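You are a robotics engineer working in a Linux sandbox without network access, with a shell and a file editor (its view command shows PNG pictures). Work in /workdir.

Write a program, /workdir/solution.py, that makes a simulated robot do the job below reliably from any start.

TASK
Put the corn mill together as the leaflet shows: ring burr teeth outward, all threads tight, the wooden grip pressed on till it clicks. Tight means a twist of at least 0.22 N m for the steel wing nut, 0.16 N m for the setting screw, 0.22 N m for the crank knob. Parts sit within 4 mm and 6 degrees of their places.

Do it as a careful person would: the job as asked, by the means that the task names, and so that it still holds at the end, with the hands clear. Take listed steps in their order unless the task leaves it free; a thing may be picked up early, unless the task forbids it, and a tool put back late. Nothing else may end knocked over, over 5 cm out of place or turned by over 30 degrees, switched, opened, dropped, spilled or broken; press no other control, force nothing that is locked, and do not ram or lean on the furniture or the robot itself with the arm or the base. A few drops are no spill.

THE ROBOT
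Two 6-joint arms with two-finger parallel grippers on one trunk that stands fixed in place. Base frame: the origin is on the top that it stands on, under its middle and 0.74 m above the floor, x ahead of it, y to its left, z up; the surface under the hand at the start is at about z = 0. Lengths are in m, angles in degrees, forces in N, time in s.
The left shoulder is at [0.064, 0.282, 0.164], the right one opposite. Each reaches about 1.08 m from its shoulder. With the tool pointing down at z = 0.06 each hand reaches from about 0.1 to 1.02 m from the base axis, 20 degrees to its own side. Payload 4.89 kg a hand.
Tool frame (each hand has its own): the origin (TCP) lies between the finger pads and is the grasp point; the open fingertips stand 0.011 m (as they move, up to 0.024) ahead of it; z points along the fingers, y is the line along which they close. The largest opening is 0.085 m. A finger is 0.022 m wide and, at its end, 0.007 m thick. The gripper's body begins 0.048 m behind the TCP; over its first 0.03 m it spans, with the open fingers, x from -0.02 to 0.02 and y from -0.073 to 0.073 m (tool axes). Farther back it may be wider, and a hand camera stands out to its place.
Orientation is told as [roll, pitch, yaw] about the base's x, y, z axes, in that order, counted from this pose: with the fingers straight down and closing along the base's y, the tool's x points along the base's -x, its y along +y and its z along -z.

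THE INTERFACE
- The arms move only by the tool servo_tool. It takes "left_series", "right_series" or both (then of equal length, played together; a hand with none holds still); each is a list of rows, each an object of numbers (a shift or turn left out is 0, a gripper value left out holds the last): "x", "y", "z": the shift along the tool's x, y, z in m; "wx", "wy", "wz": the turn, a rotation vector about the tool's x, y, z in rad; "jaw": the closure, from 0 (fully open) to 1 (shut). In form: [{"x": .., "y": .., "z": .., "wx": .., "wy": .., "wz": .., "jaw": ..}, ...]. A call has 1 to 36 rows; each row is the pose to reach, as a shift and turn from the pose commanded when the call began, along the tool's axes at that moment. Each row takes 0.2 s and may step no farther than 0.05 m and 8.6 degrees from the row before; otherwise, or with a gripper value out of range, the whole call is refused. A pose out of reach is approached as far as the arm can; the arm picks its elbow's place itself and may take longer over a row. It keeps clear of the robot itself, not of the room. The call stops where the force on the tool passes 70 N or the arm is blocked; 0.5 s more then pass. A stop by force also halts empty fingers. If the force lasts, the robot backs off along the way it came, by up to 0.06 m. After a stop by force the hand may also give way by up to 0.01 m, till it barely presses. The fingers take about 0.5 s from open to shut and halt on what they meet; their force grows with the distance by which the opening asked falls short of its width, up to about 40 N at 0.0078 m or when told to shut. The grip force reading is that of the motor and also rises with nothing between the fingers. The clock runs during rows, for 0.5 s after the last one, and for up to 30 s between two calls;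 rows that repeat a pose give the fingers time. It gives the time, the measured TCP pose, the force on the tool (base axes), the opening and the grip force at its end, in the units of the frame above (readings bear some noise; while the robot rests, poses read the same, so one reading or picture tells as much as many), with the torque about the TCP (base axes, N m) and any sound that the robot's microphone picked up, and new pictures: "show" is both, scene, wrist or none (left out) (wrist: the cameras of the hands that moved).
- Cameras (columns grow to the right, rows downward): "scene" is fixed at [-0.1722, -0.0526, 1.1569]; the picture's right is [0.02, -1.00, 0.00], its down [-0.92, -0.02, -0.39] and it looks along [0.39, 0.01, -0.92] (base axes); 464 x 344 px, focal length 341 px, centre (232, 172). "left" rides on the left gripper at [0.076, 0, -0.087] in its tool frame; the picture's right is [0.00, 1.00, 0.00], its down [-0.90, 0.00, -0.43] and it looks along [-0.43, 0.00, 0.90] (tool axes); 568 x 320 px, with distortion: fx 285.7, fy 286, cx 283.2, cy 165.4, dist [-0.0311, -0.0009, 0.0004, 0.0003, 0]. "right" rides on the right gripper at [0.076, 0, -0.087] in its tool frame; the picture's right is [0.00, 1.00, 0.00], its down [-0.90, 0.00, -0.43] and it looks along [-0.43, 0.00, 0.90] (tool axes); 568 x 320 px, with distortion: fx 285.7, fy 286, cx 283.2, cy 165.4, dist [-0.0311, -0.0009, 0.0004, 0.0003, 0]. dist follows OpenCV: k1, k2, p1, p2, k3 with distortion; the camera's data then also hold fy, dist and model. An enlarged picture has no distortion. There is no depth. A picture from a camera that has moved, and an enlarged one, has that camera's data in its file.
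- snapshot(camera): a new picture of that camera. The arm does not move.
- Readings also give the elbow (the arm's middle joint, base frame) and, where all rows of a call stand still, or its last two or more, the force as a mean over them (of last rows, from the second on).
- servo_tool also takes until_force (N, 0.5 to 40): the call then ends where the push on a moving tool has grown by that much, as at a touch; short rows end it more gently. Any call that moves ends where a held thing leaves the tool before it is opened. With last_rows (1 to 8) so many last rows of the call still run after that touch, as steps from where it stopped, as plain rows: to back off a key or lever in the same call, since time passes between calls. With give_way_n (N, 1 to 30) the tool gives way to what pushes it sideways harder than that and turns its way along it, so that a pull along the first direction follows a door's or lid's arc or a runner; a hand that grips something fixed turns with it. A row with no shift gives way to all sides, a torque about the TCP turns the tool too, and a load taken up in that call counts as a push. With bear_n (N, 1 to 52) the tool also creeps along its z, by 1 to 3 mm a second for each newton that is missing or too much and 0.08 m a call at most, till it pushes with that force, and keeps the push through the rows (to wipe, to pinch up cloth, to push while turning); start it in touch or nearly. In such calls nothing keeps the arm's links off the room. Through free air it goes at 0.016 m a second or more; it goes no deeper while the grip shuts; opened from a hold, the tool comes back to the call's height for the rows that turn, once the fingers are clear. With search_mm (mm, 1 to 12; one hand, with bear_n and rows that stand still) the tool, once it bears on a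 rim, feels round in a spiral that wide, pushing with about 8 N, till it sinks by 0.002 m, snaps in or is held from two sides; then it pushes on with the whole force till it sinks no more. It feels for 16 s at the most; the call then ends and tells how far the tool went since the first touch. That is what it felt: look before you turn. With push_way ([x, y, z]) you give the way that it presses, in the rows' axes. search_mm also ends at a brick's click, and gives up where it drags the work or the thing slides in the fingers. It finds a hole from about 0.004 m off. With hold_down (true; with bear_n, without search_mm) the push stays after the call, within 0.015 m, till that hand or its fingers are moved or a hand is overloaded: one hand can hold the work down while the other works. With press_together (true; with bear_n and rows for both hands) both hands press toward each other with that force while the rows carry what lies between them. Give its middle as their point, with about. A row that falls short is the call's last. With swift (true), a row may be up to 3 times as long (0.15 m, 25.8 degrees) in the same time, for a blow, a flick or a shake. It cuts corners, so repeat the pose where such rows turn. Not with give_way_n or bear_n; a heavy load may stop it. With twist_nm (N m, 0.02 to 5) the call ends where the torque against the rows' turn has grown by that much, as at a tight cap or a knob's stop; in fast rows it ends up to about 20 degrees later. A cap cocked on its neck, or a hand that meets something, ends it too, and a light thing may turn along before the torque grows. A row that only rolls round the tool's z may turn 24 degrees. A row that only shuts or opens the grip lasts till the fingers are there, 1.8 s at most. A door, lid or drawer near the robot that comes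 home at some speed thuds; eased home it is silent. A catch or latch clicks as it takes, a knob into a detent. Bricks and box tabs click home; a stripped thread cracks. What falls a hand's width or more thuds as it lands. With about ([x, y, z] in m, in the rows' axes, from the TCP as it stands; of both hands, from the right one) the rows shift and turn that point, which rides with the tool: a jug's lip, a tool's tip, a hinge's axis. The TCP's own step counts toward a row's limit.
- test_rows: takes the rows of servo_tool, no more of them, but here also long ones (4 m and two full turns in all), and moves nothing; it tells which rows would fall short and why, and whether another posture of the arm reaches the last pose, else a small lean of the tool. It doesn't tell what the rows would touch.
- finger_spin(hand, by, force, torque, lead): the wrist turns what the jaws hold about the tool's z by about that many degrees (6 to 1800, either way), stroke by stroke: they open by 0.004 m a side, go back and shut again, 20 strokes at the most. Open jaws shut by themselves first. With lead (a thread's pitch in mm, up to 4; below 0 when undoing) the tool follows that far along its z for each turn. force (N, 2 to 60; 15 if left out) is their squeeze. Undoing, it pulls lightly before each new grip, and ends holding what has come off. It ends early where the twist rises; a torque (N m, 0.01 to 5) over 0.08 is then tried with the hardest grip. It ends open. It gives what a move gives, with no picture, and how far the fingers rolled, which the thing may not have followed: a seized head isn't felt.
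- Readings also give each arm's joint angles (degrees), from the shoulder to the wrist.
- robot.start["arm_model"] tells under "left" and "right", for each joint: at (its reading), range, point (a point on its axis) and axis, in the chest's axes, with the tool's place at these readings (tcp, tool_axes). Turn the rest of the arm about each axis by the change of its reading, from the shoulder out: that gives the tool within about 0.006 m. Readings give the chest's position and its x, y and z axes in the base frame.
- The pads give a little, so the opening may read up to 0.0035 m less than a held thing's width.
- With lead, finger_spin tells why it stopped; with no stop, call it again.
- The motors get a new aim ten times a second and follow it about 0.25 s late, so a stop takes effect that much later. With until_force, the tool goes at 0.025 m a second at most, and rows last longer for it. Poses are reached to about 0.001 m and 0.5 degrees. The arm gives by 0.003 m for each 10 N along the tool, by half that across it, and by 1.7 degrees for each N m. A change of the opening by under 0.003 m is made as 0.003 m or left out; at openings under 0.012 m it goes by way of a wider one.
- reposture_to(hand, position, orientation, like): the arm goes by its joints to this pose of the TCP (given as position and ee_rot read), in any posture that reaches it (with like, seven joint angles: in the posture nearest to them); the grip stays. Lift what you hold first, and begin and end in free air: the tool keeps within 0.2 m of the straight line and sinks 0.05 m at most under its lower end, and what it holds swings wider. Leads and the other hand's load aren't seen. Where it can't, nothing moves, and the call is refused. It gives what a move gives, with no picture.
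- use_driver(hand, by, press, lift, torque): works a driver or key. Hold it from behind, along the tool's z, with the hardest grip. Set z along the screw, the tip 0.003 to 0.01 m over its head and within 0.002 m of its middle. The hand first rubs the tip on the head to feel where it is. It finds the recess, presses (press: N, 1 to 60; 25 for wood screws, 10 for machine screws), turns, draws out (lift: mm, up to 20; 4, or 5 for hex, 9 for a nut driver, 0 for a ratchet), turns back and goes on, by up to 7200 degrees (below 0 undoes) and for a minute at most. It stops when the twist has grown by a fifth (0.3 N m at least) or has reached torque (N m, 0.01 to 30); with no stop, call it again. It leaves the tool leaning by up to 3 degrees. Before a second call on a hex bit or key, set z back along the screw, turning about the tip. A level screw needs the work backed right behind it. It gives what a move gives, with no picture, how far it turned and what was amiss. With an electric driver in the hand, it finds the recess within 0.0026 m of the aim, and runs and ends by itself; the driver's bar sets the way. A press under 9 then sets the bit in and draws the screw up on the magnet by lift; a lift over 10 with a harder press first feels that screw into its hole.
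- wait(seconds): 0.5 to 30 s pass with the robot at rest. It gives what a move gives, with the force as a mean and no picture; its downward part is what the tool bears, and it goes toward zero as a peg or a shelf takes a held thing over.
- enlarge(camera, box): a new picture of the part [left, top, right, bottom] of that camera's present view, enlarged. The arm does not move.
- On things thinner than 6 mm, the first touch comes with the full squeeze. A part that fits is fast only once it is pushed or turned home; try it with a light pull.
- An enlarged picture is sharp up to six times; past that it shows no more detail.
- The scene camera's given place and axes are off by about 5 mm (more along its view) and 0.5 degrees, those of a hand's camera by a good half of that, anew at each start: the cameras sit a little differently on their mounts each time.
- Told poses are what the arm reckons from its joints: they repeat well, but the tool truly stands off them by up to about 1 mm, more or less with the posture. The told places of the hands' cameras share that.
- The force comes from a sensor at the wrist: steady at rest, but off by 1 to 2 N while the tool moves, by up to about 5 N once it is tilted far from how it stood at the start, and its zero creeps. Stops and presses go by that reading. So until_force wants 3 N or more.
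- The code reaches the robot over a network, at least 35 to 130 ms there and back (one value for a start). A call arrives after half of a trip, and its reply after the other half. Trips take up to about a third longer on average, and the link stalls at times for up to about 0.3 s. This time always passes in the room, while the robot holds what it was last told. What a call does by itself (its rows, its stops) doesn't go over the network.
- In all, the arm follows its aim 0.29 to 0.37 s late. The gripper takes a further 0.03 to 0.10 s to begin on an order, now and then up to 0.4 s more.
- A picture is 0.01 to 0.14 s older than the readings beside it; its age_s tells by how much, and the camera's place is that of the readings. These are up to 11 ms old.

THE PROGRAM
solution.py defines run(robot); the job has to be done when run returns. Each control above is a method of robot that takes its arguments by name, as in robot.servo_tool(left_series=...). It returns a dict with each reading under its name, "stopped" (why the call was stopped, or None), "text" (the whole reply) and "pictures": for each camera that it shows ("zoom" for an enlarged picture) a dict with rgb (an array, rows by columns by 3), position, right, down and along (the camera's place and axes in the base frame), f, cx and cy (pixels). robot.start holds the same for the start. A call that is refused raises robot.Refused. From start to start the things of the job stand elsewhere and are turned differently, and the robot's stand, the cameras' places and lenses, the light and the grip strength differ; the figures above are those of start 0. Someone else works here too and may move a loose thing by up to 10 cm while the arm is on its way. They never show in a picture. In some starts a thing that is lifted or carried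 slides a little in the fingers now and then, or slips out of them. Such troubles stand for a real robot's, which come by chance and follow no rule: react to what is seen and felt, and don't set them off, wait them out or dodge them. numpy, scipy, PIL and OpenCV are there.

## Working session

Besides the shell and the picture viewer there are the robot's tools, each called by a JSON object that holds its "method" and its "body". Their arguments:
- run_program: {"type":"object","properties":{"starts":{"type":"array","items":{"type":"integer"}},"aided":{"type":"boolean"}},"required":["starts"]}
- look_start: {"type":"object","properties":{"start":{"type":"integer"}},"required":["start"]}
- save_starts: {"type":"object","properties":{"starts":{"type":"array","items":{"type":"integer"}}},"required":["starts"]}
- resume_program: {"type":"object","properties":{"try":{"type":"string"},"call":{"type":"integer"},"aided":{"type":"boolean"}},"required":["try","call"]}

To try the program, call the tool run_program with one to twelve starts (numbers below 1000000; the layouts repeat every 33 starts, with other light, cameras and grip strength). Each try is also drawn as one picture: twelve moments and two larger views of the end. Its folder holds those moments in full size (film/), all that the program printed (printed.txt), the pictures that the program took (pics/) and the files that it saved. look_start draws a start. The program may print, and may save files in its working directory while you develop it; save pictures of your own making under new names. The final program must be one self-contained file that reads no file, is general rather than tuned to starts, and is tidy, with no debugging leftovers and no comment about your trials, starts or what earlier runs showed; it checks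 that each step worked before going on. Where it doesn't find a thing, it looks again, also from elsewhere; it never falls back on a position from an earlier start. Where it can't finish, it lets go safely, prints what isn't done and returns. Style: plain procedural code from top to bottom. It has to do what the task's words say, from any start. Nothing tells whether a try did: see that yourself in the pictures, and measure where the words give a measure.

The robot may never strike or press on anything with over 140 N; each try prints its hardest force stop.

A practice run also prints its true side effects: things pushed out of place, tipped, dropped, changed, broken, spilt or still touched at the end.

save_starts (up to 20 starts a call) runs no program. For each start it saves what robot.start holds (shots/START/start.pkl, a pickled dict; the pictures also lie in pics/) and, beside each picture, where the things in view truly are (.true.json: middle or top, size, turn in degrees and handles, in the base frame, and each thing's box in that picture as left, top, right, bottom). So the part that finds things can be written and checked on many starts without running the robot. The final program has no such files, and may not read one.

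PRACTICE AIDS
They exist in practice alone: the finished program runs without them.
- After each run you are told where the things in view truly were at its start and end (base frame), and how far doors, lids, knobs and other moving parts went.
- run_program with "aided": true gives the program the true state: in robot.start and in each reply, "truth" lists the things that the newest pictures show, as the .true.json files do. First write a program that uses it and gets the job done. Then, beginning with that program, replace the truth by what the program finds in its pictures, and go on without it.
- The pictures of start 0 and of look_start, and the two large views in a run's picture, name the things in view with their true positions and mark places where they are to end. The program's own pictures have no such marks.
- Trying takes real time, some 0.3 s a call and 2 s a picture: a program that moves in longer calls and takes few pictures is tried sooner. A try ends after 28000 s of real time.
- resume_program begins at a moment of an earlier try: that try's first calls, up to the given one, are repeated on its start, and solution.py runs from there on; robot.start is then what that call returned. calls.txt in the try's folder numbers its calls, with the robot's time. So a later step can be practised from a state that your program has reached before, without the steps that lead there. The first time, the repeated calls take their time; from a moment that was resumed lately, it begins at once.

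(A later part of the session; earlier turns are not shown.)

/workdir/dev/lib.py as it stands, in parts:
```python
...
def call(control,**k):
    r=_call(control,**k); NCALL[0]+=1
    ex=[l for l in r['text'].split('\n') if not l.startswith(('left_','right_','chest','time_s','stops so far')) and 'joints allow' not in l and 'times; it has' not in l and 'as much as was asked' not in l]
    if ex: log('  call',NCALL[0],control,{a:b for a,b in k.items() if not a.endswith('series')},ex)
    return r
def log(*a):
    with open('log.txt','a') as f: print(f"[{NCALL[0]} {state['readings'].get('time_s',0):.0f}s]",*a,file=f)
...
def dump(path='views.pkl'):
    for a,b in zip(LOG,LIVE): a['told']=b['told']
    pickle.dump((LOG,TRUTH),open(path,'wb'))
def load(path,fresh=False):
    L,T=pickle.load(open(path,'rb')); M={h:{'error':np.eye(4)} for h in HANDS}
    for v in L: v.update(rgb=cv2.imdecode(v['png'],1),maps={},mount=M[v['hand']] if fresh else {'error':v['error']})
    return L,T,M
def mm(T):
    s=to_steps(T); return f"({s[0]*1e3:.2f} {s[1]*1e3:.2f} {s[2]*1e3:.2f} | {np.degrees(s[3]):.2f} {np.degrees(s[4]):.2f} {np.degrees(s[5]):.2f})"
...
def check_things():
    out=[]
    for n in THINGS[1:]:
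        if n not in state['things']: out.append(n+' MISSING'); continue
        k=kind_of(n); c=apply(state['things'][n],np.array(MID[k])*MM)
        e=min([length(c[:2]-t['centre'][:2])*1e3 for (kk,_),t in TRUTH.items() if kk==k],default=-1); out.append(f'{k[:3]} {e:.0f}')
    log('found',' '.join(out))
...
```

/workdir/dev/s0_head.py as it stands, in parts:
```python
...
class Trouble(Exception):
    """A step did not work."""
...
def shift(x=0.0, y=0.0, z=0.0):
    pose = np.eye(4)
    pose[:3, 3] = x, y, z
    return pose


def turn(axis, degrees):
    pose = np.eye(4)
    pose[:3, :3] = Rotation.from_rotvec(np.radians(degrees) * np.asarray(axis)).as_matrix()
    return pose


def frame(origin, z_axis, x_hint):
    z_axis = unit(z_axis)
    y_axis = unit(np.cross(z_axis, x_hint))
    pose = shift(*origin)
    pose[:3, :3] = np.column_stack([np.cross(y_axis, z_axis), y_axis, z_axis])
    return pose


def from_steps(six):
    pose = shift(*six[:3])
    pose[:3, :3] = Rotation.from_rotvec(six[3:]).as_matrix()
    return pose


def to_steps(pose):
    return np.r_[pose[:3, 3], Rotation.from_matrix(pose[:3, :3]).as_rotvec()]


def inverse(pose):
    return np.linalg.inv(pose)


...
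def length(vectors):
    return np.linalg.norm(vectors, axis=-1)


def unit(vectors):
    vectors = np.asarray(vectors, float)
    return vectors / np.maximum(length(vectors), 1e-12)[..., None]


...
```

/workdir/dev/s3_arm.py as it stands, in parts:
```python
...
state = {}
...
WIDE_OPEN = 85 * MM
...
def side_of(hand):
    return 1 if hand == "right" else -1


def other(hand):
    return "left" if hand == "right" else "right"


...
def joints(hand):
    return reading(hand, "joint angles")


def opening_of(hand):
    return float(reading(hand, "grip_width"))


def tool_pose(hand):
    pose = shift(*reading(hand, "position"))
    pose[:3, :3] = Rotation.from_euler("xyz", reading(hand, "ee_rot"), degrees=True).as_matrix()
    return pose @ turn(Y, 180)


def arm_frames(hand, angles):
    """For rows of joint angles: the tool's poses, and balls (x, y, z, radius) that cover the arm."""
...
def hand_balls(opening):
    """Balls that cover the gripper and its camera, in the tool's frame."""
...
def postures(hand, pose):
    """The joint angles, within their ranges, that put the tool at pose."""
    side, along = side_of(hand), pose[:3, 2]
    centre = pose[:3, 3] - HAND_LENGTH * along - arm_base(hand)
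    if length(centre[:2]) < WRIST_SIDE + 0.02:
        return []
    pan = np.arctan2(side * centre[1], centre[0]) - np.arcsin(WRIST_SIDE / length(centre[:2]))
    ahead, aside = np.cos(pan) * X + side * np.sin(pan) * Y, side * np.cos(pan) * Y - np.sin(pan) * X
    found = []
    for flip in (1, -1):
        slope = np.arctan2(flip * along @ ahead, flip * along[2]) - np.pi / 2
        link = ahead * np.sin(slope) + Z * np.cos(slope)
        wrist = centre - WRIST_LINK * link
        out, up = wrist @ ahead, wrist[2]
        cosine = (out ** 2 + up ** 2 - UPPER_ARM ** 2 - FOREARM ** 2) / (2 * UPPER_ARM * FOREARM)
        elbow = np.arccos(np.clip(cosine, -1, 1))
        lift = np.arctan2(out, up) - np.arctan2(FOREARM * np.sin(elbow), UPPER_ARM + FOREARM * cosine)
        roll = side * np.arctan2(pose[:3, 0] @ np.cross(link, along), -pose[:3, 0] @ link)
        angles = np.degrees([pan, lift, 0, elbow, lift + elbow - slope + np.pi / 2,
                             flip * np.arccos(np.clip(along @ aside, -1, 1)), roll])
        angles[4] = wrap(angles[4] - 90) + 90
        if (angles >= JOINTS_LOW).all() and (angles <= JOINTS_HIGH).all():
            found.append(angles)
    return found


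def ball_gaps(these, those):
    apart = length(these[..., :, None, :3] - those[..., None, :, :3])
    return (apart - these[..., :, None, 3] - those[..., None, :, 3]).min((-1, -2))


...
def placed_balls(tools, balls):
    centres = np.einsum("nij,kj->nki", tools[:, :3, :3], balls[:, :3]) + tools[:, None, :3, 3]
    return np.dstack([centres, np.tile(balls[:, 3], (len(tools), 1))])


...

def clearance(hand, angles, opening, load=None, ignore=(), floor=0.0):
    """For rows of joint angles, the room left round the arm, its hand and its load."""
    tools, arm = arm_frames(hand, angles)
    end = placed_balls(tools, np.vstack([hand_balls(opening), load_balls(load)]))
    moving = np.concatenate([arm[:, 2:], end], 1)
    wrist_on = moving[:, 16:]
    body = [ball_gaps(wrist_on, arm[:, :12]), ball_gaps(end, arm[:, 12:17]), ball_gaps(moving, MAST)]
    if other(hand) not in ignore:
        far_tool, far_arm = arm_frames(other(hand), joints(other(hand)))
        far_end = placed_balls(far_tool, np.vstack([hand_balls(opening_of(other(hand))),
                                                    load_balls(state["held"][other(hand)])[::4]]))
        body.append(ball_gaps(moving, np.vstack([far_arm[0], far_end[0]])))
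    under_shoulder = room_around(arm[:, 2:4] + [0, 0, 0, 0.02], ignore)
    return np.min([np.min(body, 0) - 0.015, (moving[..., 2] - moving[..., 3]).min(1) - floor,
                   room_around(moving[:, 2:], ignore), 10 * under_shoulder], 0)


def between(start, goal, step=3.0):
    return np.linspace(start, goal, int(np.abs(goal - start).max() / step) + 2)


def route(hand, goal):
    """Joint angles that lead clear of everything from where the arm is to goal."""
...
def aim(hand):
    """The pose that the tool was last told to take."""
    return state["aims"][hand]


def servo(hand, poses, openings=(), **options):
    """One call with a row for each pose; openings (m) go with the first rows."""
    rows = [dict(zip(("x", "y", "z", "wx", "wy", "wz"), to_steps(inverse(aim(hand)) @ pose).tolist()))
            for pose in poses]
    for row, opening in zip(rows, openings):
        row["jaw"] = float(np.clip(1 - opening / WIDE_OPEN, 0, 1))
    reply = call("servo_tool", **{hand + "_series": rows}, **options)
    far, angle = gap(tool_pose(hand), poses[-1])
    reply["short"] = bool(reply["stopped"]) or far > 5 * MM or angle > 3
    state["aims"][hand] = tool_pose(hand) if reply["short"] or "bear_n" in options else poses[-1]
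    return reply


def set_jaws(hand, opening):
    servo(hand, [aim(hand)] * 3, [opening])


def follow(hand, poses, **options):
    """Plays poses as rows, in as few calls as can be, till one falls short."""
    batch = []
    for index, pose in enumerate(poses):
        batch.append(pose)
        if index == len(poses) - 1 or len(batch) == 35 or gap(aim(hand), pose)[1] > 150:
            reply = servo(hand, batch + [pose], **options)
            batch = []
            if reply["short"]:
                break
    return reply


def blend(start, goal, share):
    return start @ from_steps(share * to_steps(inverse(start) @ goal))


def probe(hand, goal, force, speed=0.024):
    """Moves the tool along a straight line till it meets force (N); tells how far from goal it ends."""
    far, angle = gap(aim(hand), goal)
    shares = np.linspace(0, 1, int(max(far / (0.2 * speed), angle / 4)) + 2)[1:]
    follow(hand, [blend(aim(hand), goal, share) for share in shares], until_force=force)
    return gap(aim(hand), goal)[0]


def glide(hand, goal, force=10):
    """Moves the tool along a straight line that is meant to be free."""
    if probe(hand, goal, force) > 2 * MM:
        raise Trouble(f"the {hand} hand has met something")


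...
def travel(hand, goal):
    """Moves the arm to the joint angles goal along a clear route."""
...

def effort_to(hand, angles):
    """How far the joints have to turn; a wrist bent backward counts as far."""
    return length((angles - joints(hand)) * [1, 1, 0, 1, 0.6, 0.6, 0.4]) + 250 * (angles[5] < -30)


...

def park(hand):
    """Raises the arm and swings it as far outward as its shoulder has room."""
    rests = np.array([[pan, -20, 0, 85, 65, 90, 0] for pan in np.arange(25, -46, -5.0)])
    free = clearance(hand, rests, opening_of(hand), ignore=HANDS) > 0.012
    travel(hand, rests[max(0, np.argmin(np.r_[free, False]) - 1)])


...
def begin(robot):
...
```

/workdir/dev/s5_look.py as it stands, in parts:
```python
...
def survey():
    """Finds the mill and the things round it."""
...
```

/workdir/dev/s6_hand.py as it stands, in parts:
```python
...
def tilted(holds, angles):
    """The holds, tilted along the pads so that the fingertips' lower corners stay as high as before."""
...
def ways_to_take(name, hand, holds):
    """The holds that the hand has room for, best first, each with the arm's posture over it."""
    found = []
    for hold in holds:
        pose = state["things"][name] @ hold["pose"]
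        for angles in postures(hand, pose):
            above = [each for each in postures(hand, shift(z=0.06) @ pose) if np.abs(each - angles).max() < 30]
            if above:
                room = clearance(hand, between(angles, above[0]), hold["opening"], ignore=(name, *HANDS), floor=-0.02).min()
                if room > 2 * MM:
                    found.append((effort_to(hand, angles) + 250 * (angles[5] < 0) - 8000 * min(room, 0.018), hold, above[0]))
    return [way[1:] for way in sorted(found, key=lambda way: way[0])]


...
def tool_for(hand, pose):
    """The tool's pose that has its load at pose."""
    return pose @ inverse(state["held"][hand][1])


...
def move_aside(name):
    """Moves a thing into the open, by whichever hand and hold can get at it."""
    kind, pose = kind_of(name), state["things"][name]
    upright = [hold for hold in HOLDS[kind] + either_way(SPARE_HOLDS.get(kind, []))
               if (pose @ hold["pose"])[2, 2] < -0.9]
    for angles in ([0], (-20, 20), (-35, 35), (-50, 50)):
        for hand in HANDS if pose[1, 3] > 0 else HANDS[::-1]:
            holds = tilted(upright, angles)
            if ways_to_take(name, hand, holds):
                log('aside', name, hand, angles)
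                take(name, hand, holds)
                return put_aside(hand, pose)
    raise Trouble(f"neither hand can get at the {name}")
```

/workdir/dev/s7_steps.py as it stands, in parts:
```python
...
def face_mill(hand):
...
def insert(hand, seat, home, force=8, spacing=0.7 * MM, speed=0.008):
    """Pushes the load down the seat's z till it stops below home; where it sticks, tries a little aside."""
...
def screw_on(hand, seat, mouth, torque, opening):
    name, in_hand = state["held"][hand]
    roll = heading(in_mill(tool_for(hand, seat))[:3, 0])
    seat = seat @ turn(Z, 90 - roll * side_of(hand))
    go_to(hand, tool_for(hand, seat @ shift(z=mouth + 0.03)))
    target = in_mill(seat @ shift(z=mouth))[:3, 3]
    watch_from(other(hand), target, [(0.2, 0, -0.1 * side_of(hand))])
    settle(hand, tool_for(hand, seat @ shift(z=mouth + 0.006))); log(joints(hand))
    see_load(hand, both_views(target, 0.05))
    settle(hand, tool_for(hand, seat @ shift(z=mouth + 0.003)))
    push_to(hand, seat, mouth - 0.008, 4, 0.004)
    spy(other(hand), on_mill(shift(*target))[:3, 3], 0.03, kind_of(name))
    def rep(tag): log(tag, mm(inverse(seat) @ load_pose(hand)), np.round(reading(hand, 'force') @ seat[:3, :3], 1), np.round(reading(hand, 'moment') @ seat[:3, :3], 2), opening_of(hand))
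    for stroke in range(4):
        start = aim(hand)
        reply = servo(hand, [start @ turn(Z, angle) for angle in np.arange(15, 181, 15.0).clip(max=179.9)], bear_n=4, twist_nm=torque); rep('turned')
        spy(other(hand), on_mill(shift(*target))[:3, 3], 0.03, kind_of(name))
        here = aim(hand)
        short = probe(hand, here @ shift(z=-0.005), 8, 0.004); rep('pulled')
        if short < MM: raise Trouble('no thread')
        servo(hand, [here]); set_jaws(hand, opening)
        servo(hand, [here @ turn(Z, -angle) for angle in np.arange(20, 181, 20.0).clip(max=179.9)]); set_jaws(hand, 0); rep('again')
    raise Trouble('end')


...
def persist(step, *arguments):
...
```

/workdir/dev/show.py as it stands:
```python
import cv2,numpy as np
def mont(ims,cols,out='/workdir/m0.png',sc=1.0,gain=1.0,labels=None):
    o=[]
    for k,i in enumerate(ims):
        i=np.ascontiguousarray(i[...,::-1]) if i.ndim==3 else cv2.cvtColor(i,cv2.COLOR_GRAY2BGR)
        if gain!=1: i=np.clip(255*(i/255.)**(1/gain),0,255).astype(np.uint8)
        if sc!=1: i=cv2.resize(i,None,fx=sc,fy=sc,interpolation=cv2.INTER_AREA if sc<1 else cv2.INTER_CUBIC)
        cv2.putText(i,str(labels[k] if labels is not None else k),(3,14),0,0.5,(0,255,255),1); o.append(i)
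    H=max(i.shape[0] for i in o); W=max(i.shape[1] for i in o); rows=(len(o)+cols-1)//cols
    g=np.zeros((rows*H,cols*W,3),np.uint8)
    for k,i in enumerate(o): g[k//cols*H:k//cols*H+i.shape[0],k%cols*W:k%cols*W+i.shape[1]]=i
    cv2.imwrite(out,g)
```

```bash
cd /workdir/dev && python - <<'E'
import re
s=open('s3_arm.py').read()
s=s.replace('''def clearance(hand, angles, opening, load=None, ignore=(), floor=0.0):
    """For rows of joint angles, the room left round the arm, its hand and its load."""''','''def clearance(hand, angles, opening, load=None, ignore=(), floor=0.0, far=None):
    """For rows of joint angles, the room left round the arm, its hand and its load.

    far is the posture in which the other arm is reckoned with, if not as it stands.
    """''')
s=s.replace("far_tool, far_arm = arm_frames(other(hand), joints(other(hand)))","far_tool, far_arm = arm_frames(other(hand), joints(other(hand)) if far is None else far)")
s=s.replace('''def park(hand):
    """Raises the arm and swings it as far outward as its shoulder has room."""
    rests = np.array([[pan, -20, 0, 85, 65, 90, 0] for pan in np.arange(25, -46, -5.0)])
    free = clearance(hand, rests, opening_of(hand), ignore=HANDS) > 0.012
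    travel(hand, rests[max(0, np.argmin(np.r_[free, False]) - 1)])
''','''def rest_of(hand):
    """The posture that has the arm raised and swung as far outward as its shoulder has room."""
    rests = np.array([[pan, -20, 0, 85, 65, 90, 0] for pan in np.arange(25, -46, -5.0)])
    free = clearance(hand, rests, WIDE_OPEN, ignore=HANDS) > 0.012
    return rests[max(0, np.argmin(np.r_[free, False]) - 1)]


def park(hand):
    travel(hand, rest_of(hand))
''')
open('s3_arm.py','w').write(s)
s=open('s6_hand.py').read()
s=s.replace('''    found = []
    for hold in holds:
        pose = state["things"][name] @ hold["pose"]''','''    found, far = [], rest_of(other(hand))
    for hold in holds:
        pose = state["things"][name] @ hold["pose"]''')
s=s.replace("ignore=(name, *HANDS), floor=-0.02)","ignore=[name], floor=-0.02, far=far)")
s=s.replace('''    for angles in ([0], (-20, 20), (-35, 35), (-50, 50)):
        for hand in HANDS if pose[1, 3] > 0 else HANDS[::-1]:
            holds = tilted(upright, angles)
            if ways_to_take(name, hand, holds):''','''    for angles in ([0], (-20, 20), (-35, 35), (-50, 50)):
        for hand in HANDS if pose[1, 3] > 0 else HANDS[::-1]:
            holds = tilted(upright, angles)
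            if any(posture[5] > 0 for _, posture in ways_to_take(name, hand, holds)):''')
open('s6_hand.py','w').write(s)
E
```

```text
(no output)
```

{"method": "run_program", "body": {"starts": [1,5], "aided": true}}

```text
start 1: the program ran to its end; ended at 287 s after 117 calls; force stops 0; side effects: none; picture: runs/020_start1/film.png
truly, at the start (base frame, m): ring burr middle [0.367, -0.13, 0.005], turned 148.0 degrees; mill auger middle [0.504, -0.244, 0.02], turned 19.0 degrees; hub burr middle [0.222, -0.421, 0.015], turned -121.0 degrees; mill yoke middle [0.149, 0.024, 0.01], turned 20.0 degrees; corn mill crank middle [0.117, 0.204, 0.03], turned -123.0 degrees; corn hopper middle [0.53, 0.305, 0.045], turned 65.0 degrees; steel wing nut middle [0.553, 0.108, 0.009], turned 37.0 degrees; setting screw middle [0.252, -0.167, 0.009], turned -152.0 degrees; crank knob middle [0.375, 0.261, 0.01], turned -70.0 degrees; crank grip middle [0.353, 0.183, 0.015], turned -2.0 degrees; leaflet middle [0.681, -0.186, 0.133], turned -87.0 degrees; screw block middle [0.399, -0.408, 0.018], turned -88.0 degrees
truly, at the end (base frame, m): ring burr middle [0.364, -0.033, 0.134], turned 2.0 degrees; mill auger middle [0.362, 0.033, 0.134], turned 2.0 degrees; mill yoke middle [0.149, 0.024, 0.01], turned 20.0 degrees; corn mill crank middle [0.117, 0.204, 0.03], turned -123.0 degrees; corn hopper middle [0.53, 0.305, 0.045], turned 65.0 degrees; steel wing nut middle [0.553, 0.108, 0.009], turned 37.0 degrees; setting screw middle [0.252, -0.167, 0.009], turned -152.0 degrees; crank knob middle [0.375, 0.261, 0.01], turned -70.0 degrees; crank grip middle [0.353, 0.183, 0.015], turned -2.0 degrees; screw block middle [0.399, -0.408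, 0.018], turned -88.0 degrees

start 5: the program ran to its end; ended at 333 s after 144 calls; force stops 0; side effects: corn burr is still touched; picture: runs/020_start5/film.png
truly, at the start (base frame, m): ring burr middle [0.196, -0.111, 0.005], turned 151.0 degrees; mill auger middle [0.431, -0.22, 0.02], turned 7.0 degrees; hub burr middle [0.171, -0.299, 0.015], turned -45.0 degrees; mill yoke middle [0.338, -0.426, 0.01], turned -81.0 degrees; corn mill crank middle [0.48, 0.119, 0.03], turned 115.0 degrees; corn hopper middle [0.351, 0.276, 0.045], turned -99.0 degrees; steel wing nut middle [0.52, -0.026, 0.009], turned 179.0 degrees; setting screw middle [0.352, -0.153, 0.009], turned -89.0 degrees; crank knob middle [0.233, 0.234, 0.01], turned -47.0 degrees; crank grip middle [0.397, 0.462, 0.015], turned 87.0 degrees; leaflet middle [0.665, -0.254, 0.133], turned -89.0 degrees; screw block middle [0.346, -0.349, 0.018], turned -91.0 degrees
truly, at the end (base frame, m): ring burr middle [0.334, 0.026, 0.134], turned -1.0 degrees; mill auger middle [0.335, 0.093, 0.134], turned 179.0 degrees; hub burr middle [0.331, -0.027, 0.148], turned 179.0 degrees; corn mill crank middle [0.48, 0.119, 0.03], turned 115.0 degrees; corn hopper middle [0.351, 0.276, 0.045], turned -99.0 degrees; steel wing nut middle [0.52, -0.026, 0.009], turned 179.0 degrees; setting screw middle [0.352, -0.153, 0.009], turned -89.0 degrees; crank knob middle [0.233, 0.234, 0.01], turned -47.0 degrees; crank grip middle [0.397, 0.462, 0.015], turned 87.0 degrees; screw block middle [0.345, -0.349, 0.018], turned -92.0 degrees; leaflet middle [0.665, -0.254, 0.133], turned -89.0 degrees
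```

```bash
cd /workdir && for s in 1 5; do awk '/aside/{f=1} f' runs/020_start$s/log.txt | cut -c1-260; echo; done
```

```text
[110 268s] aside hub left (-20, 20)
[114 283s]   call 114 servo_tool {} ['left hand out of reach, approached as far as the arm can: row 13 (row 13: the arm would meet the other arm; short by 0.014 m and 2.0 degrees)']
[115 284s]   call 115 servo_tool {} ['left hand out of reach, approached as far as the arm can: row 1 (row 1: the arm would meet the other arm; short by 0.004 m and 0.0 degrees)']
[116 286s]   call 116 servo_tool {} ['left hand out of reach, approached as far as the arm can: row 1 (row 1: the arm would meet the other arm; short by 0.004 m and 1.0 degrees)']
[117 287s]   call 117 servo_tool {} ['left hand out of reach, approached as far as the arm can: row 1 (row 1: the arm would meet the other arm; short by 0.004 m and 1.0 degrees)']
[117 287s] TROUBLE the left arm falls short of its goal
[117 287s] TROUBLE the left arm falls short of its goal

[110 262s] aside hub right (-35, 35)
[113 270s] close hub (1.52 0.34 -0.12 | -0.11 0.03 0.00) 0.93 [ 13.2 -18.4   0.  142.3  90.2  99.5 -13.7]
[120 282s] closed 0.0296 (-0.16 -0.13 0.08 | -0.19 0.08 0.06) [-1.9  1.4  1.7]
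[129 301s] close hub (0.96 -0.53 0.11 | 0.04 -0.13 -0.00) 0.9 [ 35.5 -16.3   0.  143.6 127.2  89.9   5.6]
[136 313s] closed 0.0296 (0.01 0.29 -0.52 | -0.05 0.03 -0.36) [-0.7 -1.2  0.4]
[140 326s]   anchor left (0.74 0.19 -0.29 | 0.24 -0.05 0.19) 0.77
[141 326s]   anchor right (-0.42 0.62 -0.66 | 0.01 -0.02 -0.01) 0.83
[141 326s] load hub (0.24 0.45 0.31 | 1.29 -2.08 -0.00) 0.87 at (-0.09 0.28 99.78 | 3.12 0.55 149.92)
[141 326s]    truth hub [  1.4   0.4 113.9] 179.0 88
[142 326s] socket 12.426120795862516 0.7715250305342454
[144 333s]   call 144 servo_tool {'until_force': 10} ['the right forearm leant on something, up to 49 N', 'hardest press of base, trunk or arm so far: 49 N', 'stopped in row 14 (right hand): the arm was blocked (forearm on something outside); the commanded pos
[144 333s] TROUBLE the right hand has met something
[144 333s] TROUBLE the right hand has met something
```

```bash
cd /workdir/dev && cat > t.py <<'E'
from lib import *
for r in ('020_start1',):
    L,T,M=load(f'/workdir/runs/{r}/views.pkl'); v=L[-1]
    state.update(things=v['things'],held=dict.fromkeys(HANDS),readings={f'{h}_{k}':x for h in HANDS for k,x in (('joint angles',v['joints'][h]),('grip_width',.085))})
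    hold,post=ways_to_take('hub','left',tilted(HOLDS['hub'],(-20,20)))[0]
    t,arm=arm_frames('left',post); end=placed_balls(t,hand_balls(.085)); far=arm_frames('right',[-45,-20,0,85,65,90,0])[1][0]
    mv=np.vstack([arm[0],end[0]])
    d=length(mv[:,None,:3]-far[None,:,:3])-mv[:,None,3]-far[None,:,3]
    print(post,d.min(),np.unravel_index(d.argmin(),d.shape),len(arm[0]))
    print(np.round(d.min(1)*1e3))
E
python t.py
cat > /workdir/solution.py <<'E'
import sys; sys.path.insert(0,'/workdir/dev')
from lib import *
def run(robot):
    begin(robot)
    def rep(t):
        q=joints('right'); log(t,q,'link',round(q[1]+q[3]-q[4]-90,1),mm(inverse(aim('right'))@tool_pose('right')))
    park('left')
    for dx,dz in ((0,0),(0.5,0),(1.5,0),(4,0),(0,0.3),(1,0.5)):
        travel('right',np.array([0,-15,0,125,20,12,-90.]))
        q=np.array([0,-15,0,125,20,dx,-90.]); P=arm_frames('right',q)[0][0]; P[:3,:3]=turn(X,dz)[:3,:3]@P[:3,:3]
        glide('right',P); rep(f'--- {dx} {dz}')
        for k in range(2):
            s=aim('right'); servo('right',[s@turn(Z,a) for a in np.arange(20,181,20.).clip(max=179.9)],**({'twist_nm':1} if k else {})); rep('fwd')
            s=aim('right'); servo('right',[s@turn(Z,-a) for a in np.arange(20,181,20.).clip(max=179.9)]); rep('back')
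        for d in (0.003,-0.006,0.003,0.01,-0.02,0.01):
            glide('right',aim('right')@shift(z=d)); rep(f'z {d}')
E
```

```text
[  64.9274   62.333     0.       31.1364   84.4053   71.7787 -116.4946] 0.010000277494540827 (np.int64(29), np.int64(3)) 24
[611. 603. 583. 569. 504. 439. 374. 309. 245. 164. 201. 250. 218. 186. 164. 152. 153. 182. 115.  44.  79. 138. 106.  70.  51.  44. 105. 103.  36.  10.  23.  40.  37.  32.  25.  45.  42.  35.  26.
  50.  47.  39.  26.  65.  85.  83.  84.  88.  92.  92.  90.  93.  96.  93.  96.  99.  99.  94.]
```

{"method": "run_program", "body": {"starts": [0], "aided": true}}

```text
start 0: the program crashed; ended at 26 s after 11 calls; force stops 0; side effects: none; picture: runs/021_start0/film.png
truly, at the start (base frame, m): ring burr middle [0.256, -0.049, 0.005], turned 62.0 degrees; mill auger middle [0.503, -0.059, 0.02], turned -3.0 degrees; hub burr middle [0.09, -0.17, 0.015], turned 20.0 degrees; mill yoke middle [0.395, -0.14, 0.01], turned 33.0 degrees; corn mill crank middle [0.211, 0.255, 0.03], turned 57.0 degrees; corn hopper middle [0.529, 0.355, 0.045], turned 99.0 degrees; setting screw middle [0.376, -0.384, 0.009], turned -38.0 degrees; crank knob middle [0.445, 0.133, 0.01], turned -18.0 degrees; leaflet middle [0.689, -0.144, 0.133], turned -86.0 degrees
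truly, at the end (base frame, m): ring burr middle [0.256, -0.049, 0.005], turned 62.0 degrees; mill auger middle [0.503, -0.059, 0.02], turned -3.0 degrees; hub burr middle [0.09, -0.17, 0.015], turned 20.0 degrees; mill yoke middle [0.395, -0.14, 0.01], turned 33.0 degrees; corn mill crank middle [0.211, 0.255, 0.03], turned 57.0 degrees; corn hopper middle [0.529, 0.355, 0.045], turned 99.0 degrees; setting screw middle [0.376, -0.384, 0.009], turned -38.0 degrees; crank knob middle [0.445, 0.133, 0.01], turned -18.0 degrees; crank grip middle [0.305, 0.485, 0.015], turned 172.0 degrees; screw block middle [0.373, -0.296, 0.018], turned -89.0 degrees
Traceback (most recent call last):
  File "solution.py", line 16, in run
    glide('right',aim('right')@shift(z=d)); rep(f'z {d}')
    ~~~~~^^^^^^^^^^^^^^^^^^^^^^^^^^^^^^^^^
  File "/workdir/dev/s3_arm.py", line 264, in glide
    raise Trouble(f"the {hand} hand has met something")
lib.Trouble: the right hand has met something
```

```bash
cd /workdir && cut -c1-200 runs/021_start0/log.txt | sed 's/  */ /g'
```

```text
[3 11s] --- 0 0 [ 0. -15.4 0. 125.3 21.7 0.1 -88.2] link -1.8 (0.05 -0.08 0.20 | -0.00 0.10 -0.10)
[4 14s] fwd [ 0. 7.5 0. 121.9 -53.1 0. -2.4] link 92.5 (0.15 -0.22 0.10 | -0.00 -0.00 0.20)
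[5 16s] back [ 0.2 -20. 0. 129.1 38.9 -0.2 -70.2] link -19.8 (0.35 0.02 0.90 | -0.10 -0.00 0.00)
[6 19s] fwd [ -0.1 3.4 0. 120. -38.3 -0.1 18.5] link 71.7 (-0.25 -0.02 -0.80 | -0.10 0.10 0.30)
[7 21s] back [ 0.1 -22.8 0. 132.3 52.3 0. -57.4] link -32.8 (0.15 0.32 0.40 | -0.00 0.10 -0.20)
[8 22s] z 0.003 [ 0.5 -22.5 0. 132.2 52.5 -0.4 -57.3] link -32.8 (-0.05 0.22 -0.60 | -0.20 0.20 -0.10)
[9 24s] z -0.006 [ -0.8 -22.6 0. 131.4 47.8 0.8 -61.1] link -29.0 (0.05 0.12 -0.50 | 0.40 -0.10 -0.10)
[10 25s] call 10 servo_tool {'until_force': 10} ["right hand out of reach, approached as far as the arm can: row 1 (row 1: the arm can't take that pose from this posture; short by 0.004 m and 1.0 de
[10 25s] z 0.003 [ -0.8 -22.6 0. 131.4 47.8 0.8 -61. ] link -29.0 (0.05 0.02 -3.50 | 0.40 -0.10 -0.10)
[11 26s] call 11 servo_tool {'until_force': 10} ["right hand out of reach, approached as far as the arm can: row 2 (row 2: the arm can't take that pose from this posture; short by 0.004 m and 0.0 de
```

```bash
cd /workdir && python - <<'E'
import pickle,glob
f=sorted(glob.glob('shots/*/start.pkl'))[0]
s=pickle.load(open(f,'rb'))
import pprint; pprint.pprint(s['arm_model']['right'],width=200)
print([j['range'] for j in s['arm_model']['left']['joints']] if 'joints' in s['arm_model']['left'] else '')
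E
```

```text
{'at': [26.24, 5.73, 0.0, 70.39, 76.13, 90.0, 26.28],
 'axis': [[0.0, 0.0, 1.0], [-0.4422, 0.8969, 0.0], [0.0, 0.0, 0.0], [-0.4422, 0.8969, 0.0], [0.4422, -0.8969, 0.0], [-0.8969, -0.4422, -0.0001], [0.0001, 0.0001, -1.0]],
 'point': [[0.06, -0.42, 0.0], [-0.001, -0.2962, 0.0], [-0.001, -0.2962, 0.0], [0.095, -0.3949, 0.4229], [0.4363, -0.2267, 0.5169], [0.3802, -0.1128, 0.5169], [0.4699, -0.0685, 0.417]],
 'range': [[-170.0, 170.0], [-95.0, 112.0], [0.0, 0.0], [2.0, 164.0], [-66.0, 273.0], [-170.0, 170.0], [-175.0, 175.0]],
 'slides': [False, False, False, False, False, False, False],
 'tcp': [0.4699, -0.0685, 0.2749],
 'tool_axes': [[-1.0, 0.0006, -0.0001], [0.0006, 1.0, 0.0001], [0.0001, 0.0001, -1.0]]}
```

```bash
cat > /workdir/solution.py <<'E'
import sys; sys.path.insert(0,'/workdir/dev')
from lib import *
def run(robot):
    begin(robot)
    def rep(t):
        q=joints('right'); log(t,'q5',q[5],'q6',q[6],'link',round(q[1]+q[3]-q[4]-90,1),mm(inverse(aim('right'))@tool_pose('right')))
    park('left')
    def pose(dx,dz=0):
        P=arm_frames('right',np.array([0,-15,0,125,20,dx,-90.]))[0][0]; P[:3,:3]=turn(X,dz)[:3,:3]@P[:3,:3]; return P
    for dx,dz in ((4,0),(2,0),(1,0),(2,0.5),(3,1.0)):
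        travel('right',np.array([0,-15,0,125,20,12,-90.]))
        glide('right',pose(dx,dz)); rep(f'--- {dx} {dz}')
        for k in range(2):
            s=aim('right'); servo('right',[s@turn(Z,a) for a in np.arange(20,181,20.).clip(max=179.9)],**({'twist_nm':1} if k else {})); rep('fwd')
            s=aim('right'); servo('right',[s@turn(Z,-a) for a in np.arange(20,181,20.).clip(max=179.9)]); rep('back')
        for d in (-dx,dx,-dx):
            servo('right',[pose(d,dz)]); rep(f'cross {d}')
E
```

```text
(no output)
```

{"method": "run_program", "body": {"starts": [0], "aided": true}}

```text
start 0: the program crashed; ended at 54 s after 26 calls; force stops 0; side effects: none; picture: runs/022_start0/film.png
truly, at the start (base frame, m): ring burr middle [0.256, -0.049, 0.005], turned 62.0 degrees; mill auger middle [0.503, -0.059, 0.02], turned -3.0 degrees; hub burr middle [0.09, -0.17, 0.015], turned 20.0 degrees; mill yoke middle [0.395, -0.14, 0.01], turned 33.0 degrees; corn mill crank middle [0.211, 0.255, 0.03], turned 57.0 degrees; corn hopper middle [0.529, 0.355, 0.045], turned 99.0 degrees; setting screw middle [0.376, -0.384, 0.009], turned -38.0 degrees; crank knob middle [0.445, 0.133, 0.01], turned -18.0 degrees; leaflet middle [0.689, -0.144, 0.133], turned -86.0 degrees
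truly, at the end (base frame, m): ring burr middle [0.256, -0.049, 0.005], turned 62.0 degrees; mill auger middle [0.503, -0.059, 0.02], turned -3.0 degrees; hub burr middle [0.09, -0.17, 0.015], turned 20.0 degrees; mill yoke middle [0.395, -0.14, 0.01], turned 33.0 degrees; corn mill crank middle [0.211, 0.255, 0.03], turned 57.0 degrees; corn hopper middle [0.529, 0.355, 0.045], turned 99.0 degrees; steel wing nut middle [0.178, 0.132, 0.009], turned 166.0 degrees; setting screw middle [0.376, -0.384, 0.009], turned -38.0 degrees; crank knob middle [0.445, 0.133, 0.01], turned -18.0 degrees; crank grip middle [0.305, 0.485, 0.015], turned 172.0 degrees; screw block middle [0.373, -0.296, 0.018], turned -89.0 degrees
Traceback (most recent call last):
  File "solution.py", line 17, in run
    servo('right',[pose(d,dz)]); rep(f'cross {d}')
    ~~~~~^^^^^^^^^^^^^^^^^^^^^^
  File "/workdir/dev/s3_arm.py", line 225, in servo
    reply = call("servo_tool", **{hand + "_series": rows}, **options)
  File "/workdir/dev/lib.py", line 59, in call
    r=_call(control,**k); NCALL[0]+=1
  File "/workdir/dev/s3_arm.py", line 209, in call
    reply = getattr(state["robot"], control)(**arguments)
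Refused: row 1 steps farther than a row can; nothing moved
```

```bash
cd /workdir && cut -c1-200 runs/022_start0/log.txt | sed 's/  */ /g'
```

```text
[3 10s] --- 4 0 q5 4.1 q6 -90.3 link 0.5 (-0.12 -0.38 -0.12 | 0.00 0.10 0.20)
[4 13s] fwd q5 3.9 q6 88.0 link 2.2 (0.43 0.28 -0.04 | 0.10 0.20 0.30)
[5 15s] back q5 4.3 q6 -91.7 link 1.5 (-0.42 0.32 -0.24 | -0.10 0.30 -0.20)
[6 18s] fwd q5 3.9 q6 88.4 link 1.5 (0.42 -0.02 -0.14 | 0.10 0.10 0.10)
[7 20s] back q5 3.9 q6 -92.9 link 2.7 (-0.33 0.22 -0.03 | -0.20 -0.10 -0.20)
[8 21s] cross -4 q5 -3.9 q6 -89.0 link -1.2 (0.12 -0.08 -0.12 | -0.10 0.10 -0.20)
[9 22s] cross 4 q5 4.2 q6 -90.7 link 0.6 (-0.38 -0.48 -0.74 | 0.00 -0.00 -0.20)
[10 23s] cross -4 q5 -3.6 q6 -89.5 link -0.6 (-0.23 -0.38 -0.90 | -0.00 0.20 -0.20)
[12 28s] --- 2 0 q5 2.3 q6 -89.6 link -0.5 (0.13 -0.18 -0.75 | -0.00 0.20 -0.10)
[13 30s] fwd q5 2.3 q6 82.8 link 7.2 (0.27 0.38 -0.66 | 0.30 -0.20 0.10)
[14 33s] back q5 2.0 q6 -81.7 link -8.4 (-0.06 0.12 -1.16 | 0.30 -0.20 -0.10)
[15 35s] fwd q5 2.1 q6 94.4 link -4.2 (0.26 0.08 -0.96 | -0.20 0.20 0.30)
[16 38s] back q5 1.9 q6 -86.8 link -3.0 (0.16 -0.78 -1.75 | 0.10 -0.50 0.20)
[17 39s] call 17 servo_tool {} ["right hand out of reach, approached as far as the arm can: row 1 (row 1: the arm can't take that pose from this posture; short by 0.013 m and 3.0 degrees)"]
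[17 39s] cross -2 q5 1.0 q6 -86.7 link -3.0 (0.00 0.00 0.00 | -0.00 -0.00 0.00)
[18 40s] cross 2 q5 1.9 q6 -95.5 link 5.2 (0.39 -0.48 0.46 | -0.20 0.00 -0.40)
[19 41s] call 19 servo_tool {} ["right hand out of reach, approached as far as the arm can: row 1 (row 1: the arm can't take that pose from this posture; short by 0.009 m and 2.0 degrees)"]
[19 41s] cross -2 q5 0.3 q6 -98.6 link 8.4 (0.00 -0.00 0.00 | 0.00 -0.00 0.00)
[21 46s] --- 1 0 q5 1.1 q6 -91.5 link 1.3 (-0.57 0.42 -0.27 | -0.00 -0.00 -0.20)
[22 48s] fwd q5 0.2 q6 20.6 link 69.5 (0.39 -0.42 0.73 | 0.20 0.70 0.20)
[23 49s] call 23 servo_tool {} ["right hand out of reach, approached as far as the arm can: row 1 (row 1: the arm can't take that pose from this posture; short by 0.001 m and 20.0 degrees)"]
[23 49s] back q5 0.3 q6 20.5 link 69.6 (-0.00 0.00 0.00 | 0.00 -0.00 -0.00)
[24 52s] fwd q5 0.4 q6 156.2 link 113.8 (0.20 0.20 0.30 | -0.20 -0.20 -0.00)
[25 54s] back q5 0.3 q6 83.3 link 6.6 (-0.10 0.10 -0.50 | -0.20 -0.10 -0.20)
```

```bash
cat > /workdir/solution.py <<'E'
import sys; sys.path.insert(0,'/workdir/dev')
from lib import *
import lib
def run(robot):
    begin(robot)
    def st():
        q=joints('right'); return f"{q[5]:.1f}/{q[1]+q[3]-q[4]-90:.0f}"
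    park('left')
    Q=np.array([0,-15,0,125,20,0,-90.])
    def pose(dx,dz=0,dy=0):
        P=arm_frames('right',Q)[0][0]; P[:3,:3]=(turn(Z,-dx)@turn(X,dz))[:3,:3]@P[:3,:3]; return shift(y=dy)@P
    def repost(P):
        q=min(postures('right',P),key=lambda q:abs(q[1]+q[3]-q[4]-90)); t=state['readings']['time_s']
        r=call('reposture_to',hand='right',position=P[:3,3].tolist(),orientation=Rotation.from_matrix((P@turn(Y,180))[:3,:3]).as_euler('xyz',degrees=True).tolist(),like=q.tolist())
        state['aims']['right']=P
        return f"{st()} {state['readings']['time_s']-t:.1f}s {mm(inverse(P)@tool_pose('right'))}"
    travel('right',Q+[0,0,0,0,0,12,0])
    for d in (2,-2,2,-2,1,-1): log('repost',d,repost(pose(d)))
    for dz in (0,0.25):
      for d in (1,1.5,2,3):
        out=[]
        for k in range(2):
            repost(pose(d,dz))
            for s in (-1,1):
                r=servo('right',[pose(s*d,dz)],**({'until_force':10} if k else {})); out.append(st())
        log('yaw cross',d,dz,out)
      out=[]
      for sp,off in ((0.024,0),(0.024,0.001),(0.024,0.002),(0.008,0)):
        repost(pose(0,dz,-0.012+off)); r=probe('right',pose(0,dz,0.011+off),10,sp); out.append(st())
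      log('slide',dz,out)
E
```

```text
(no output)
```

{"method": "run_program", "body": {"starts": [0], "aided": true}}

```text
start 0: the program ran to its end; ended at 85 s after 72 calls; force stops 0; side effects: none; picture: runs/023_start0/film.png
truly, at the start (base frame, m): ring burr middle [0.256, -0.049, 0.005], turned 62.0 degrees; mill auger middle [0.503, -0.059, 0.02], turned -3.0 degrees; hub burr middle [0.09, -0.17, 0.015], turned 20.0 degrees; mill yoke middle [0.395, -0.14, 0.01], turned 33.0 degrees; corn mill crank middle [0.211, 0.255, 0.03], turned 57.0 degrees; corn hopper middle [0.529, 0.355, 0.045], turned 99.0 degrees; setting screw middle [0.376, -0.384, 0.009], turned -38.0 degrees; crank knob middle [0.445, 0.133, 0.01], turned -18.0 degrees; leaflet middle [0.689, -0.144, 0.133], turned -86.0 degrees
truly, at the end (base frame, m): ring burr middle [0.256, -0.049, 0.005], turned 62.0 degrees; mill auger middle [0.503, -0.059, 0.02], turned -3.0 degrees; hub burr middle [0.09, -0.17, 0.015], turned 20.0 degrees; mill yoke middle [0.395, -0.14, 0.01], turned 33.0 degrees; corn mill crank middle [0.211, 0.255, 0.03], turned 57.0 degrees; corn hopper middle [0.529, 0.355, 0.045], turned 99.0 degrees; setting screw middle [0.376, -0.384, 0.009], turned -38.0 degrees; crank knob middle [0.445, 0.133, 0.01], turned -18.0 degrees; crank grip middle [0.305, 0.485, 0.015], turned 172.0 degrees; screw block middle [0.373, -0.296, 0.018], turned -89.0 degrees
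```

```bash
cd /workdir && cut -c1-260 runs/023_start0/log.txt | sed 's/  */ /g' | sed "s/{'hand.*'like'[^}]*}//"
```

```text
[3 9s] repost 2 -1.8/-0 1.2s (-0.37 0.42 -0.49 | -0.00 0.10 -0.10)
[4 10s] repost -2 1.8/-1 0.9s (0.24 -0.38 0.41 | 0.00 -0.10 -0.20)
[5 11s] repost 2 -1.9/-0 1.0s (-0.54 -0.48 0.22 | -0.00 0.20 -0.10)
[6 12s] repost -2 2.0/-0 1.0s (0.04 -0.18 0.20 | 0.00 -0.00 -0.10)
[7 13s] repost 1 -1.2/-0 0.9s (0.25 -0.48 0.10 | 0.00 -0.10 -0.10)
[8 14s] repost -1 0.9/-1 0.9s (-0.25 -0.38 0.10 | 0.00 -0.00 -0.10)
[14 19s] yaw cross 1 0 ['1.1/-1', '-1.0/-1', '0.7/-1', '-1.0/-0']
[20 24s] yaw cross 1.5 0 ['1.4/-1', '-1.1/-0', '1.3/-0', '-1.4/-1']
[26 30s] yaw cross 2 0 ['2.1/-0', '-2.1/-0', '1.8/-0', '-2.2/-0']
[32 35s] yaw cross 3 0 ['2.9/-1', '-2.8/-0', '3.0/-0', '-3.1/-0']
[40 48s] slide 0 ['-2.6/-0', '-2.5/-0', '-2.8/0', '-2.3/-0']
[46 54s] yaw cross 1 0.25 ['1.0/-2', '-1.3/-2', '0.9/-1', '-1.2/-1']
[52 60s] yaw cross 1.5 0.25 ['1.9/-1', '-0.8/-1', '1.6/-1', '-1.5/-1']
[58 66s] yaw cross 2 0.25 ['2.0/-1', '-1.7/-0', '2.0/-0', '-1.7/-0']
[64 72s] yaw cross 3 0.25 ['2.8/-0', '-3.1/-1', '2.7/7', '-3.1/0']
[72 85s] call 72 servo_tool {'until_force': 10} ['right hand out of reach, approached as far as the arm can: row 11 (row 11: joint 6 at its end (1 is at the shoulder); short by 0.004 m and 0.0 degrees)']
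[72 85s] slide 0.25 ['-2.4/0', '-2.6/0', '-2.9/0', '0.1/-2']
```

```bash
cd /workdir/dev && python - <<'E'
s=open('s3_arm.py').read()
s=s.replace("body.append(ball_gaps(moving, np.vstack([far_arm[0], far_end[0]])))","body.append(ball_gaps(moving, np.vstack([far_arm[0], far_end[0]])) - 0.02)")
a=s.index('def servo(hand'); b=s.index('def effort_to')
s=s[:a]+'''def servo(hand, poses, openings=(), **options):
    """One call with a row for each pose; openings (m) go with the first rows."""
    rows = [dict(zip(("x", "y", "z", "wx", "wy", "wz"), to_steps(inverse(aim(hand)) @ pose).tolist()))
            for pose in poses]
    for row, opening in zip(rows, openings):
        row["jaw"] = float(np.clip(1 - opening / WIDE_OPEN, 0, 1))
    reply = call("servo_tool", **{hand + "_series": rows}, **options)
    reply["short"] = bool(reply["stopped"]) or "out of reach" in reply["text"]
    state["aims"][hand] = tool_pose(hand) if reply["short"] or "bear_n" in options else poses[-1]
    return reply


def swing(hand, angles):
    """Moves the arm a short way by its joints, as it must where its wrist is nearly straight."""
    pose = arm_frames(hand, angles)[0][0]
    turns = Rotation.from_matrix((pose @ turn(Y, 180))[:3, :3]).as_euler("xyz", degrees=True)
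    reply = call("reposture_to", hand=hand, position=pose[:3, 3].tolist(), orientation=turns.tolist(),
                 like=angles.tolist())
    reply["short"] = bool(reply["stopped"])
    state["aims"][hand] = tool_pose(hand) if reply["short"] else pose
    return reply


def hanging_posture(hand, pose):
    """The posture for a level tool in which the hand hangs under the forearm."""
    return min(postures(hand, pose), key=lambda angles: abs(angles[1] + angles[3] - angles[4] - 90))


def turned_about(pose, point, axis, degrees):
    return shift(*point) @ turn(axis, degrees) @ shift(*-point) @ pose


def levelled(pose, pivot):
    return turned_about(pose, pivot, unit(np.cross(Z, pose[:3, 2])), np.degrees(np.arcsin(pose[2, 2])))


def with_wrist_bent(hand, pose, pivot, bend):
    """The level pose, swung round pivot till the wrist is bent by bend (degrees)."""
    return turned_about(pose, pivot, Z, side_of(hand) * (bend - hanging_posture(hand, pose)[5]))


def set_jaws(hand, opening):
    servo(hand, [aim(hand)] * 3, [opening])


def follow(hand, poses, **options):
    """Plays poses as rows, in as few calls as can be, till one falls short."""
    batch = []
    for index, pose in enumerate(poses):
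        batch.append(pose)
        if index == len(poses) - 1 or len(batch) == 35 or gap(aim(hand), pose)[1] > 150:
            reply = servo(hand, batch + [pose], **options)
            batch = []
            if reply["short"]:
                break
    return reply


def blend(start, goal, share):
    return start @ from_steps(share * to_steps(inverse(start) @ goal))


def probe(hand, goal, force, speed=0.024):
    """Moves the tool along a straight line till it meets force (N); tells how far from goal it ends."""
    for _ in range(3):
        far, angle = gap(aim(hand), goal)
        shares = np.linspace(0, 1, int(max(far / (0.2 * speed), angle / 4)) + 2)[1:]
        reply = follow(hand, [blend(aim(hand), goal, share) for share in shares], until_force=force)
        if reply["stopped"] or not reply["short"] or abs(joints(hand)[5]) > 3:
            break
        pivot = aim(hand)[:3, 3]
        bend = np.sign(hanging_posture(hand, levelled(goal, goal[:3, 3]))[5])
        swing(hand, hanging_posture(hand, with_wrist_bent(hand, levelled(aim(hand), pivot), pivot, bend)))
    return gap(aim(hand), goal)[0]


def glide(hand, goal, force=10):
    """Moves the tool along a straight line that is meant to be free."""
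    if probe(hand, goal, force) > 2 * MM:
        raise Trouble(f"the {hand} hand has met something")


def settle(hand, goal, way=None):
    """Moves the tool to goal, and to and fro there to average out the arm's error."""
    way = goal[:3, 2] if way is None else way
    for count, back in enumerate((2 * MM, 0, 2 * MM, 0)):
        glide(hand, shift(*(-back * way)) @ goal)
        state["aims"][hand] = blend(aim(hand), tool_pose(hand), 1 / (count + 1.3))


def sweep(hand, angles):
    """Leads the tool along the path of these closely spaced joint angles, easing in and out."""
    pace = 0.7 if state["held"][hand] else 1.0
    tools = arm_frames(hand, angles)[0]
    turns = Rotation.from_matrix(tools[1:, :3, :3] @ tools[:-1, :3, :3].transpose(0, 2, 1))
    effort = np.max([length(np.diff(tools[:, :3, 3], axis=0)) / (0.042 * pace),
                     np.degrees(turns.magnitude()) / 7.5, np.abs(np.diff(angles, axis=0)).max(1) / 10], 0)
    progress = np.r_[0, np.cumsum(effort)]
    weights = np.r_[0.3, 0.7, np.ones(max(0, int(progress[-1]) - 1)), 0.7, 0.3]
    marks = np.cumsum(weights) / weights.sum() * progress[-1]
    steps = np.column_stack([np.interp(marks, progress, column) for column in angles.T])
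    return follow(hand, list(arm_frames(hand, steps)[0]))


def stretches(corners):
    """The route in pieces, cut where the wrist comes near its straight position or leaves it."""
    for a, b in zip(corners, corners[1:]):
        angles = between(a, b, 0.5)
        cuts = np.unique(np.r_[0, np.flatnonzero(np.diff(np.abs(angles[:, 5]) < 6)), len(angles) - 1])
        yield from (angles[first:last + 1] for first, last in zip(cuts, cuts[1:]))


def travel(hand, goal):
    """Moves the arm to the joint angles goal along a clear route."""
    for _ in range(3):
        if np.abs(joints(hand) - goal).max() < 0.6:
            return
        for angles in stretches(route(hand, goal)):
            reply = swing(hand, angles[-1]) if abs(angles[:, 5].mean()) < 6 else sweep(hand, angles)
            if reply["stopped"]:
                raise Trouble(reply["stopped"])
            if reply["short"]:
                break
        else:
            return
    raise Trouble(f"the {hand} arm falls short of its goal")


'''+s[b:]
open('s3_arm.py','w').write(s)
s=open('s6_hand.py').read()
s=s.replace('''    """The tool's pose that has its load at pose."""
    return pose @ inverse(state["held"][hand][1])
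''','''    """The tool's pose that has its load at pose; a nearly level tool is kept quite level."""
    tool = pose @ inverse(state["held"][hand][1])
    return levelled(tool, pose[:3, 3]) if abs(tool[2, 2]) < 0.15 else tool
''')
s=s.replace('''    for angles in ([0], (-20, 20), (-35, 35), (-50, 50)):
        for hand in HANDS if pose[1, 3] > 0 else HANDS[::-1]:
''','''    for hand in HANDS if pose[1, 3] > 0 else HANDS[::-1]:
        for angles in ([0], (-20, 20), (-35, 35), (-50, 50)):
''')
open('s6_hand.py','w').write(s)
E
cat > /workdir/solution.py <<'E'
import sys; sys.path.insert(0,'/workdir/dev')
from lib import *
def run(robot):
    begin(robot)
    try:
        survey(); check_things()
        for (k,c),t in TRUTH.items():
            if k=='leaflet': state['things']['leaflet']=shift(*c[:2])@turn(Z,t['yaw']+90)
        park('left'); face_mill('right')
        for f in (fit_ring,fit_auger,fit_hub,fit_yoke): persist(f)
        persist(fit_nut,0)
    except Trouble as e: log('TROUBLE',e)
    finally: dump()
E
python - <<'E'
import sys; sys.path.insert(0,'/workdir/dev')
from lib import *
for h,s in (('right',1),('left',-1)):
    P=frame((.33,-.04*s,.135),s*Y,Z)
    for b in (2.3,-2.3): print(hanging_posture(h,P),hanging_posture(h,with_wrist_bent(h,P,P[:3,3],b)))
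E
```

```text
[  0.8457  11.7157   0.     140.0222  61.7379  -0.8457  -0.    ] [  0.8795  13.0306   0.     138.0691  61.0997   2.2661  -0.    ]
[  0.8457  11.7157   0.     140.0222  61.7379  -0.8457  -0.    ] [  0.882   11.1112   0.     140.9017  62.0129  -2.3363  -0.    ]
[  0.8457  11.7157   0.     140.0222  61.7379  -0.8457  -0.    ] [  0.8795  13.0306   0.     138.0691  61.0997   2.2661  -0.    ]
[  0.8457  11.7157   0.     140.0222  61.7379  -0.8457  -0.    ] [  0.882   11.1112   0.     140.9017  62.0129  -2.3363  -0.    ]
```

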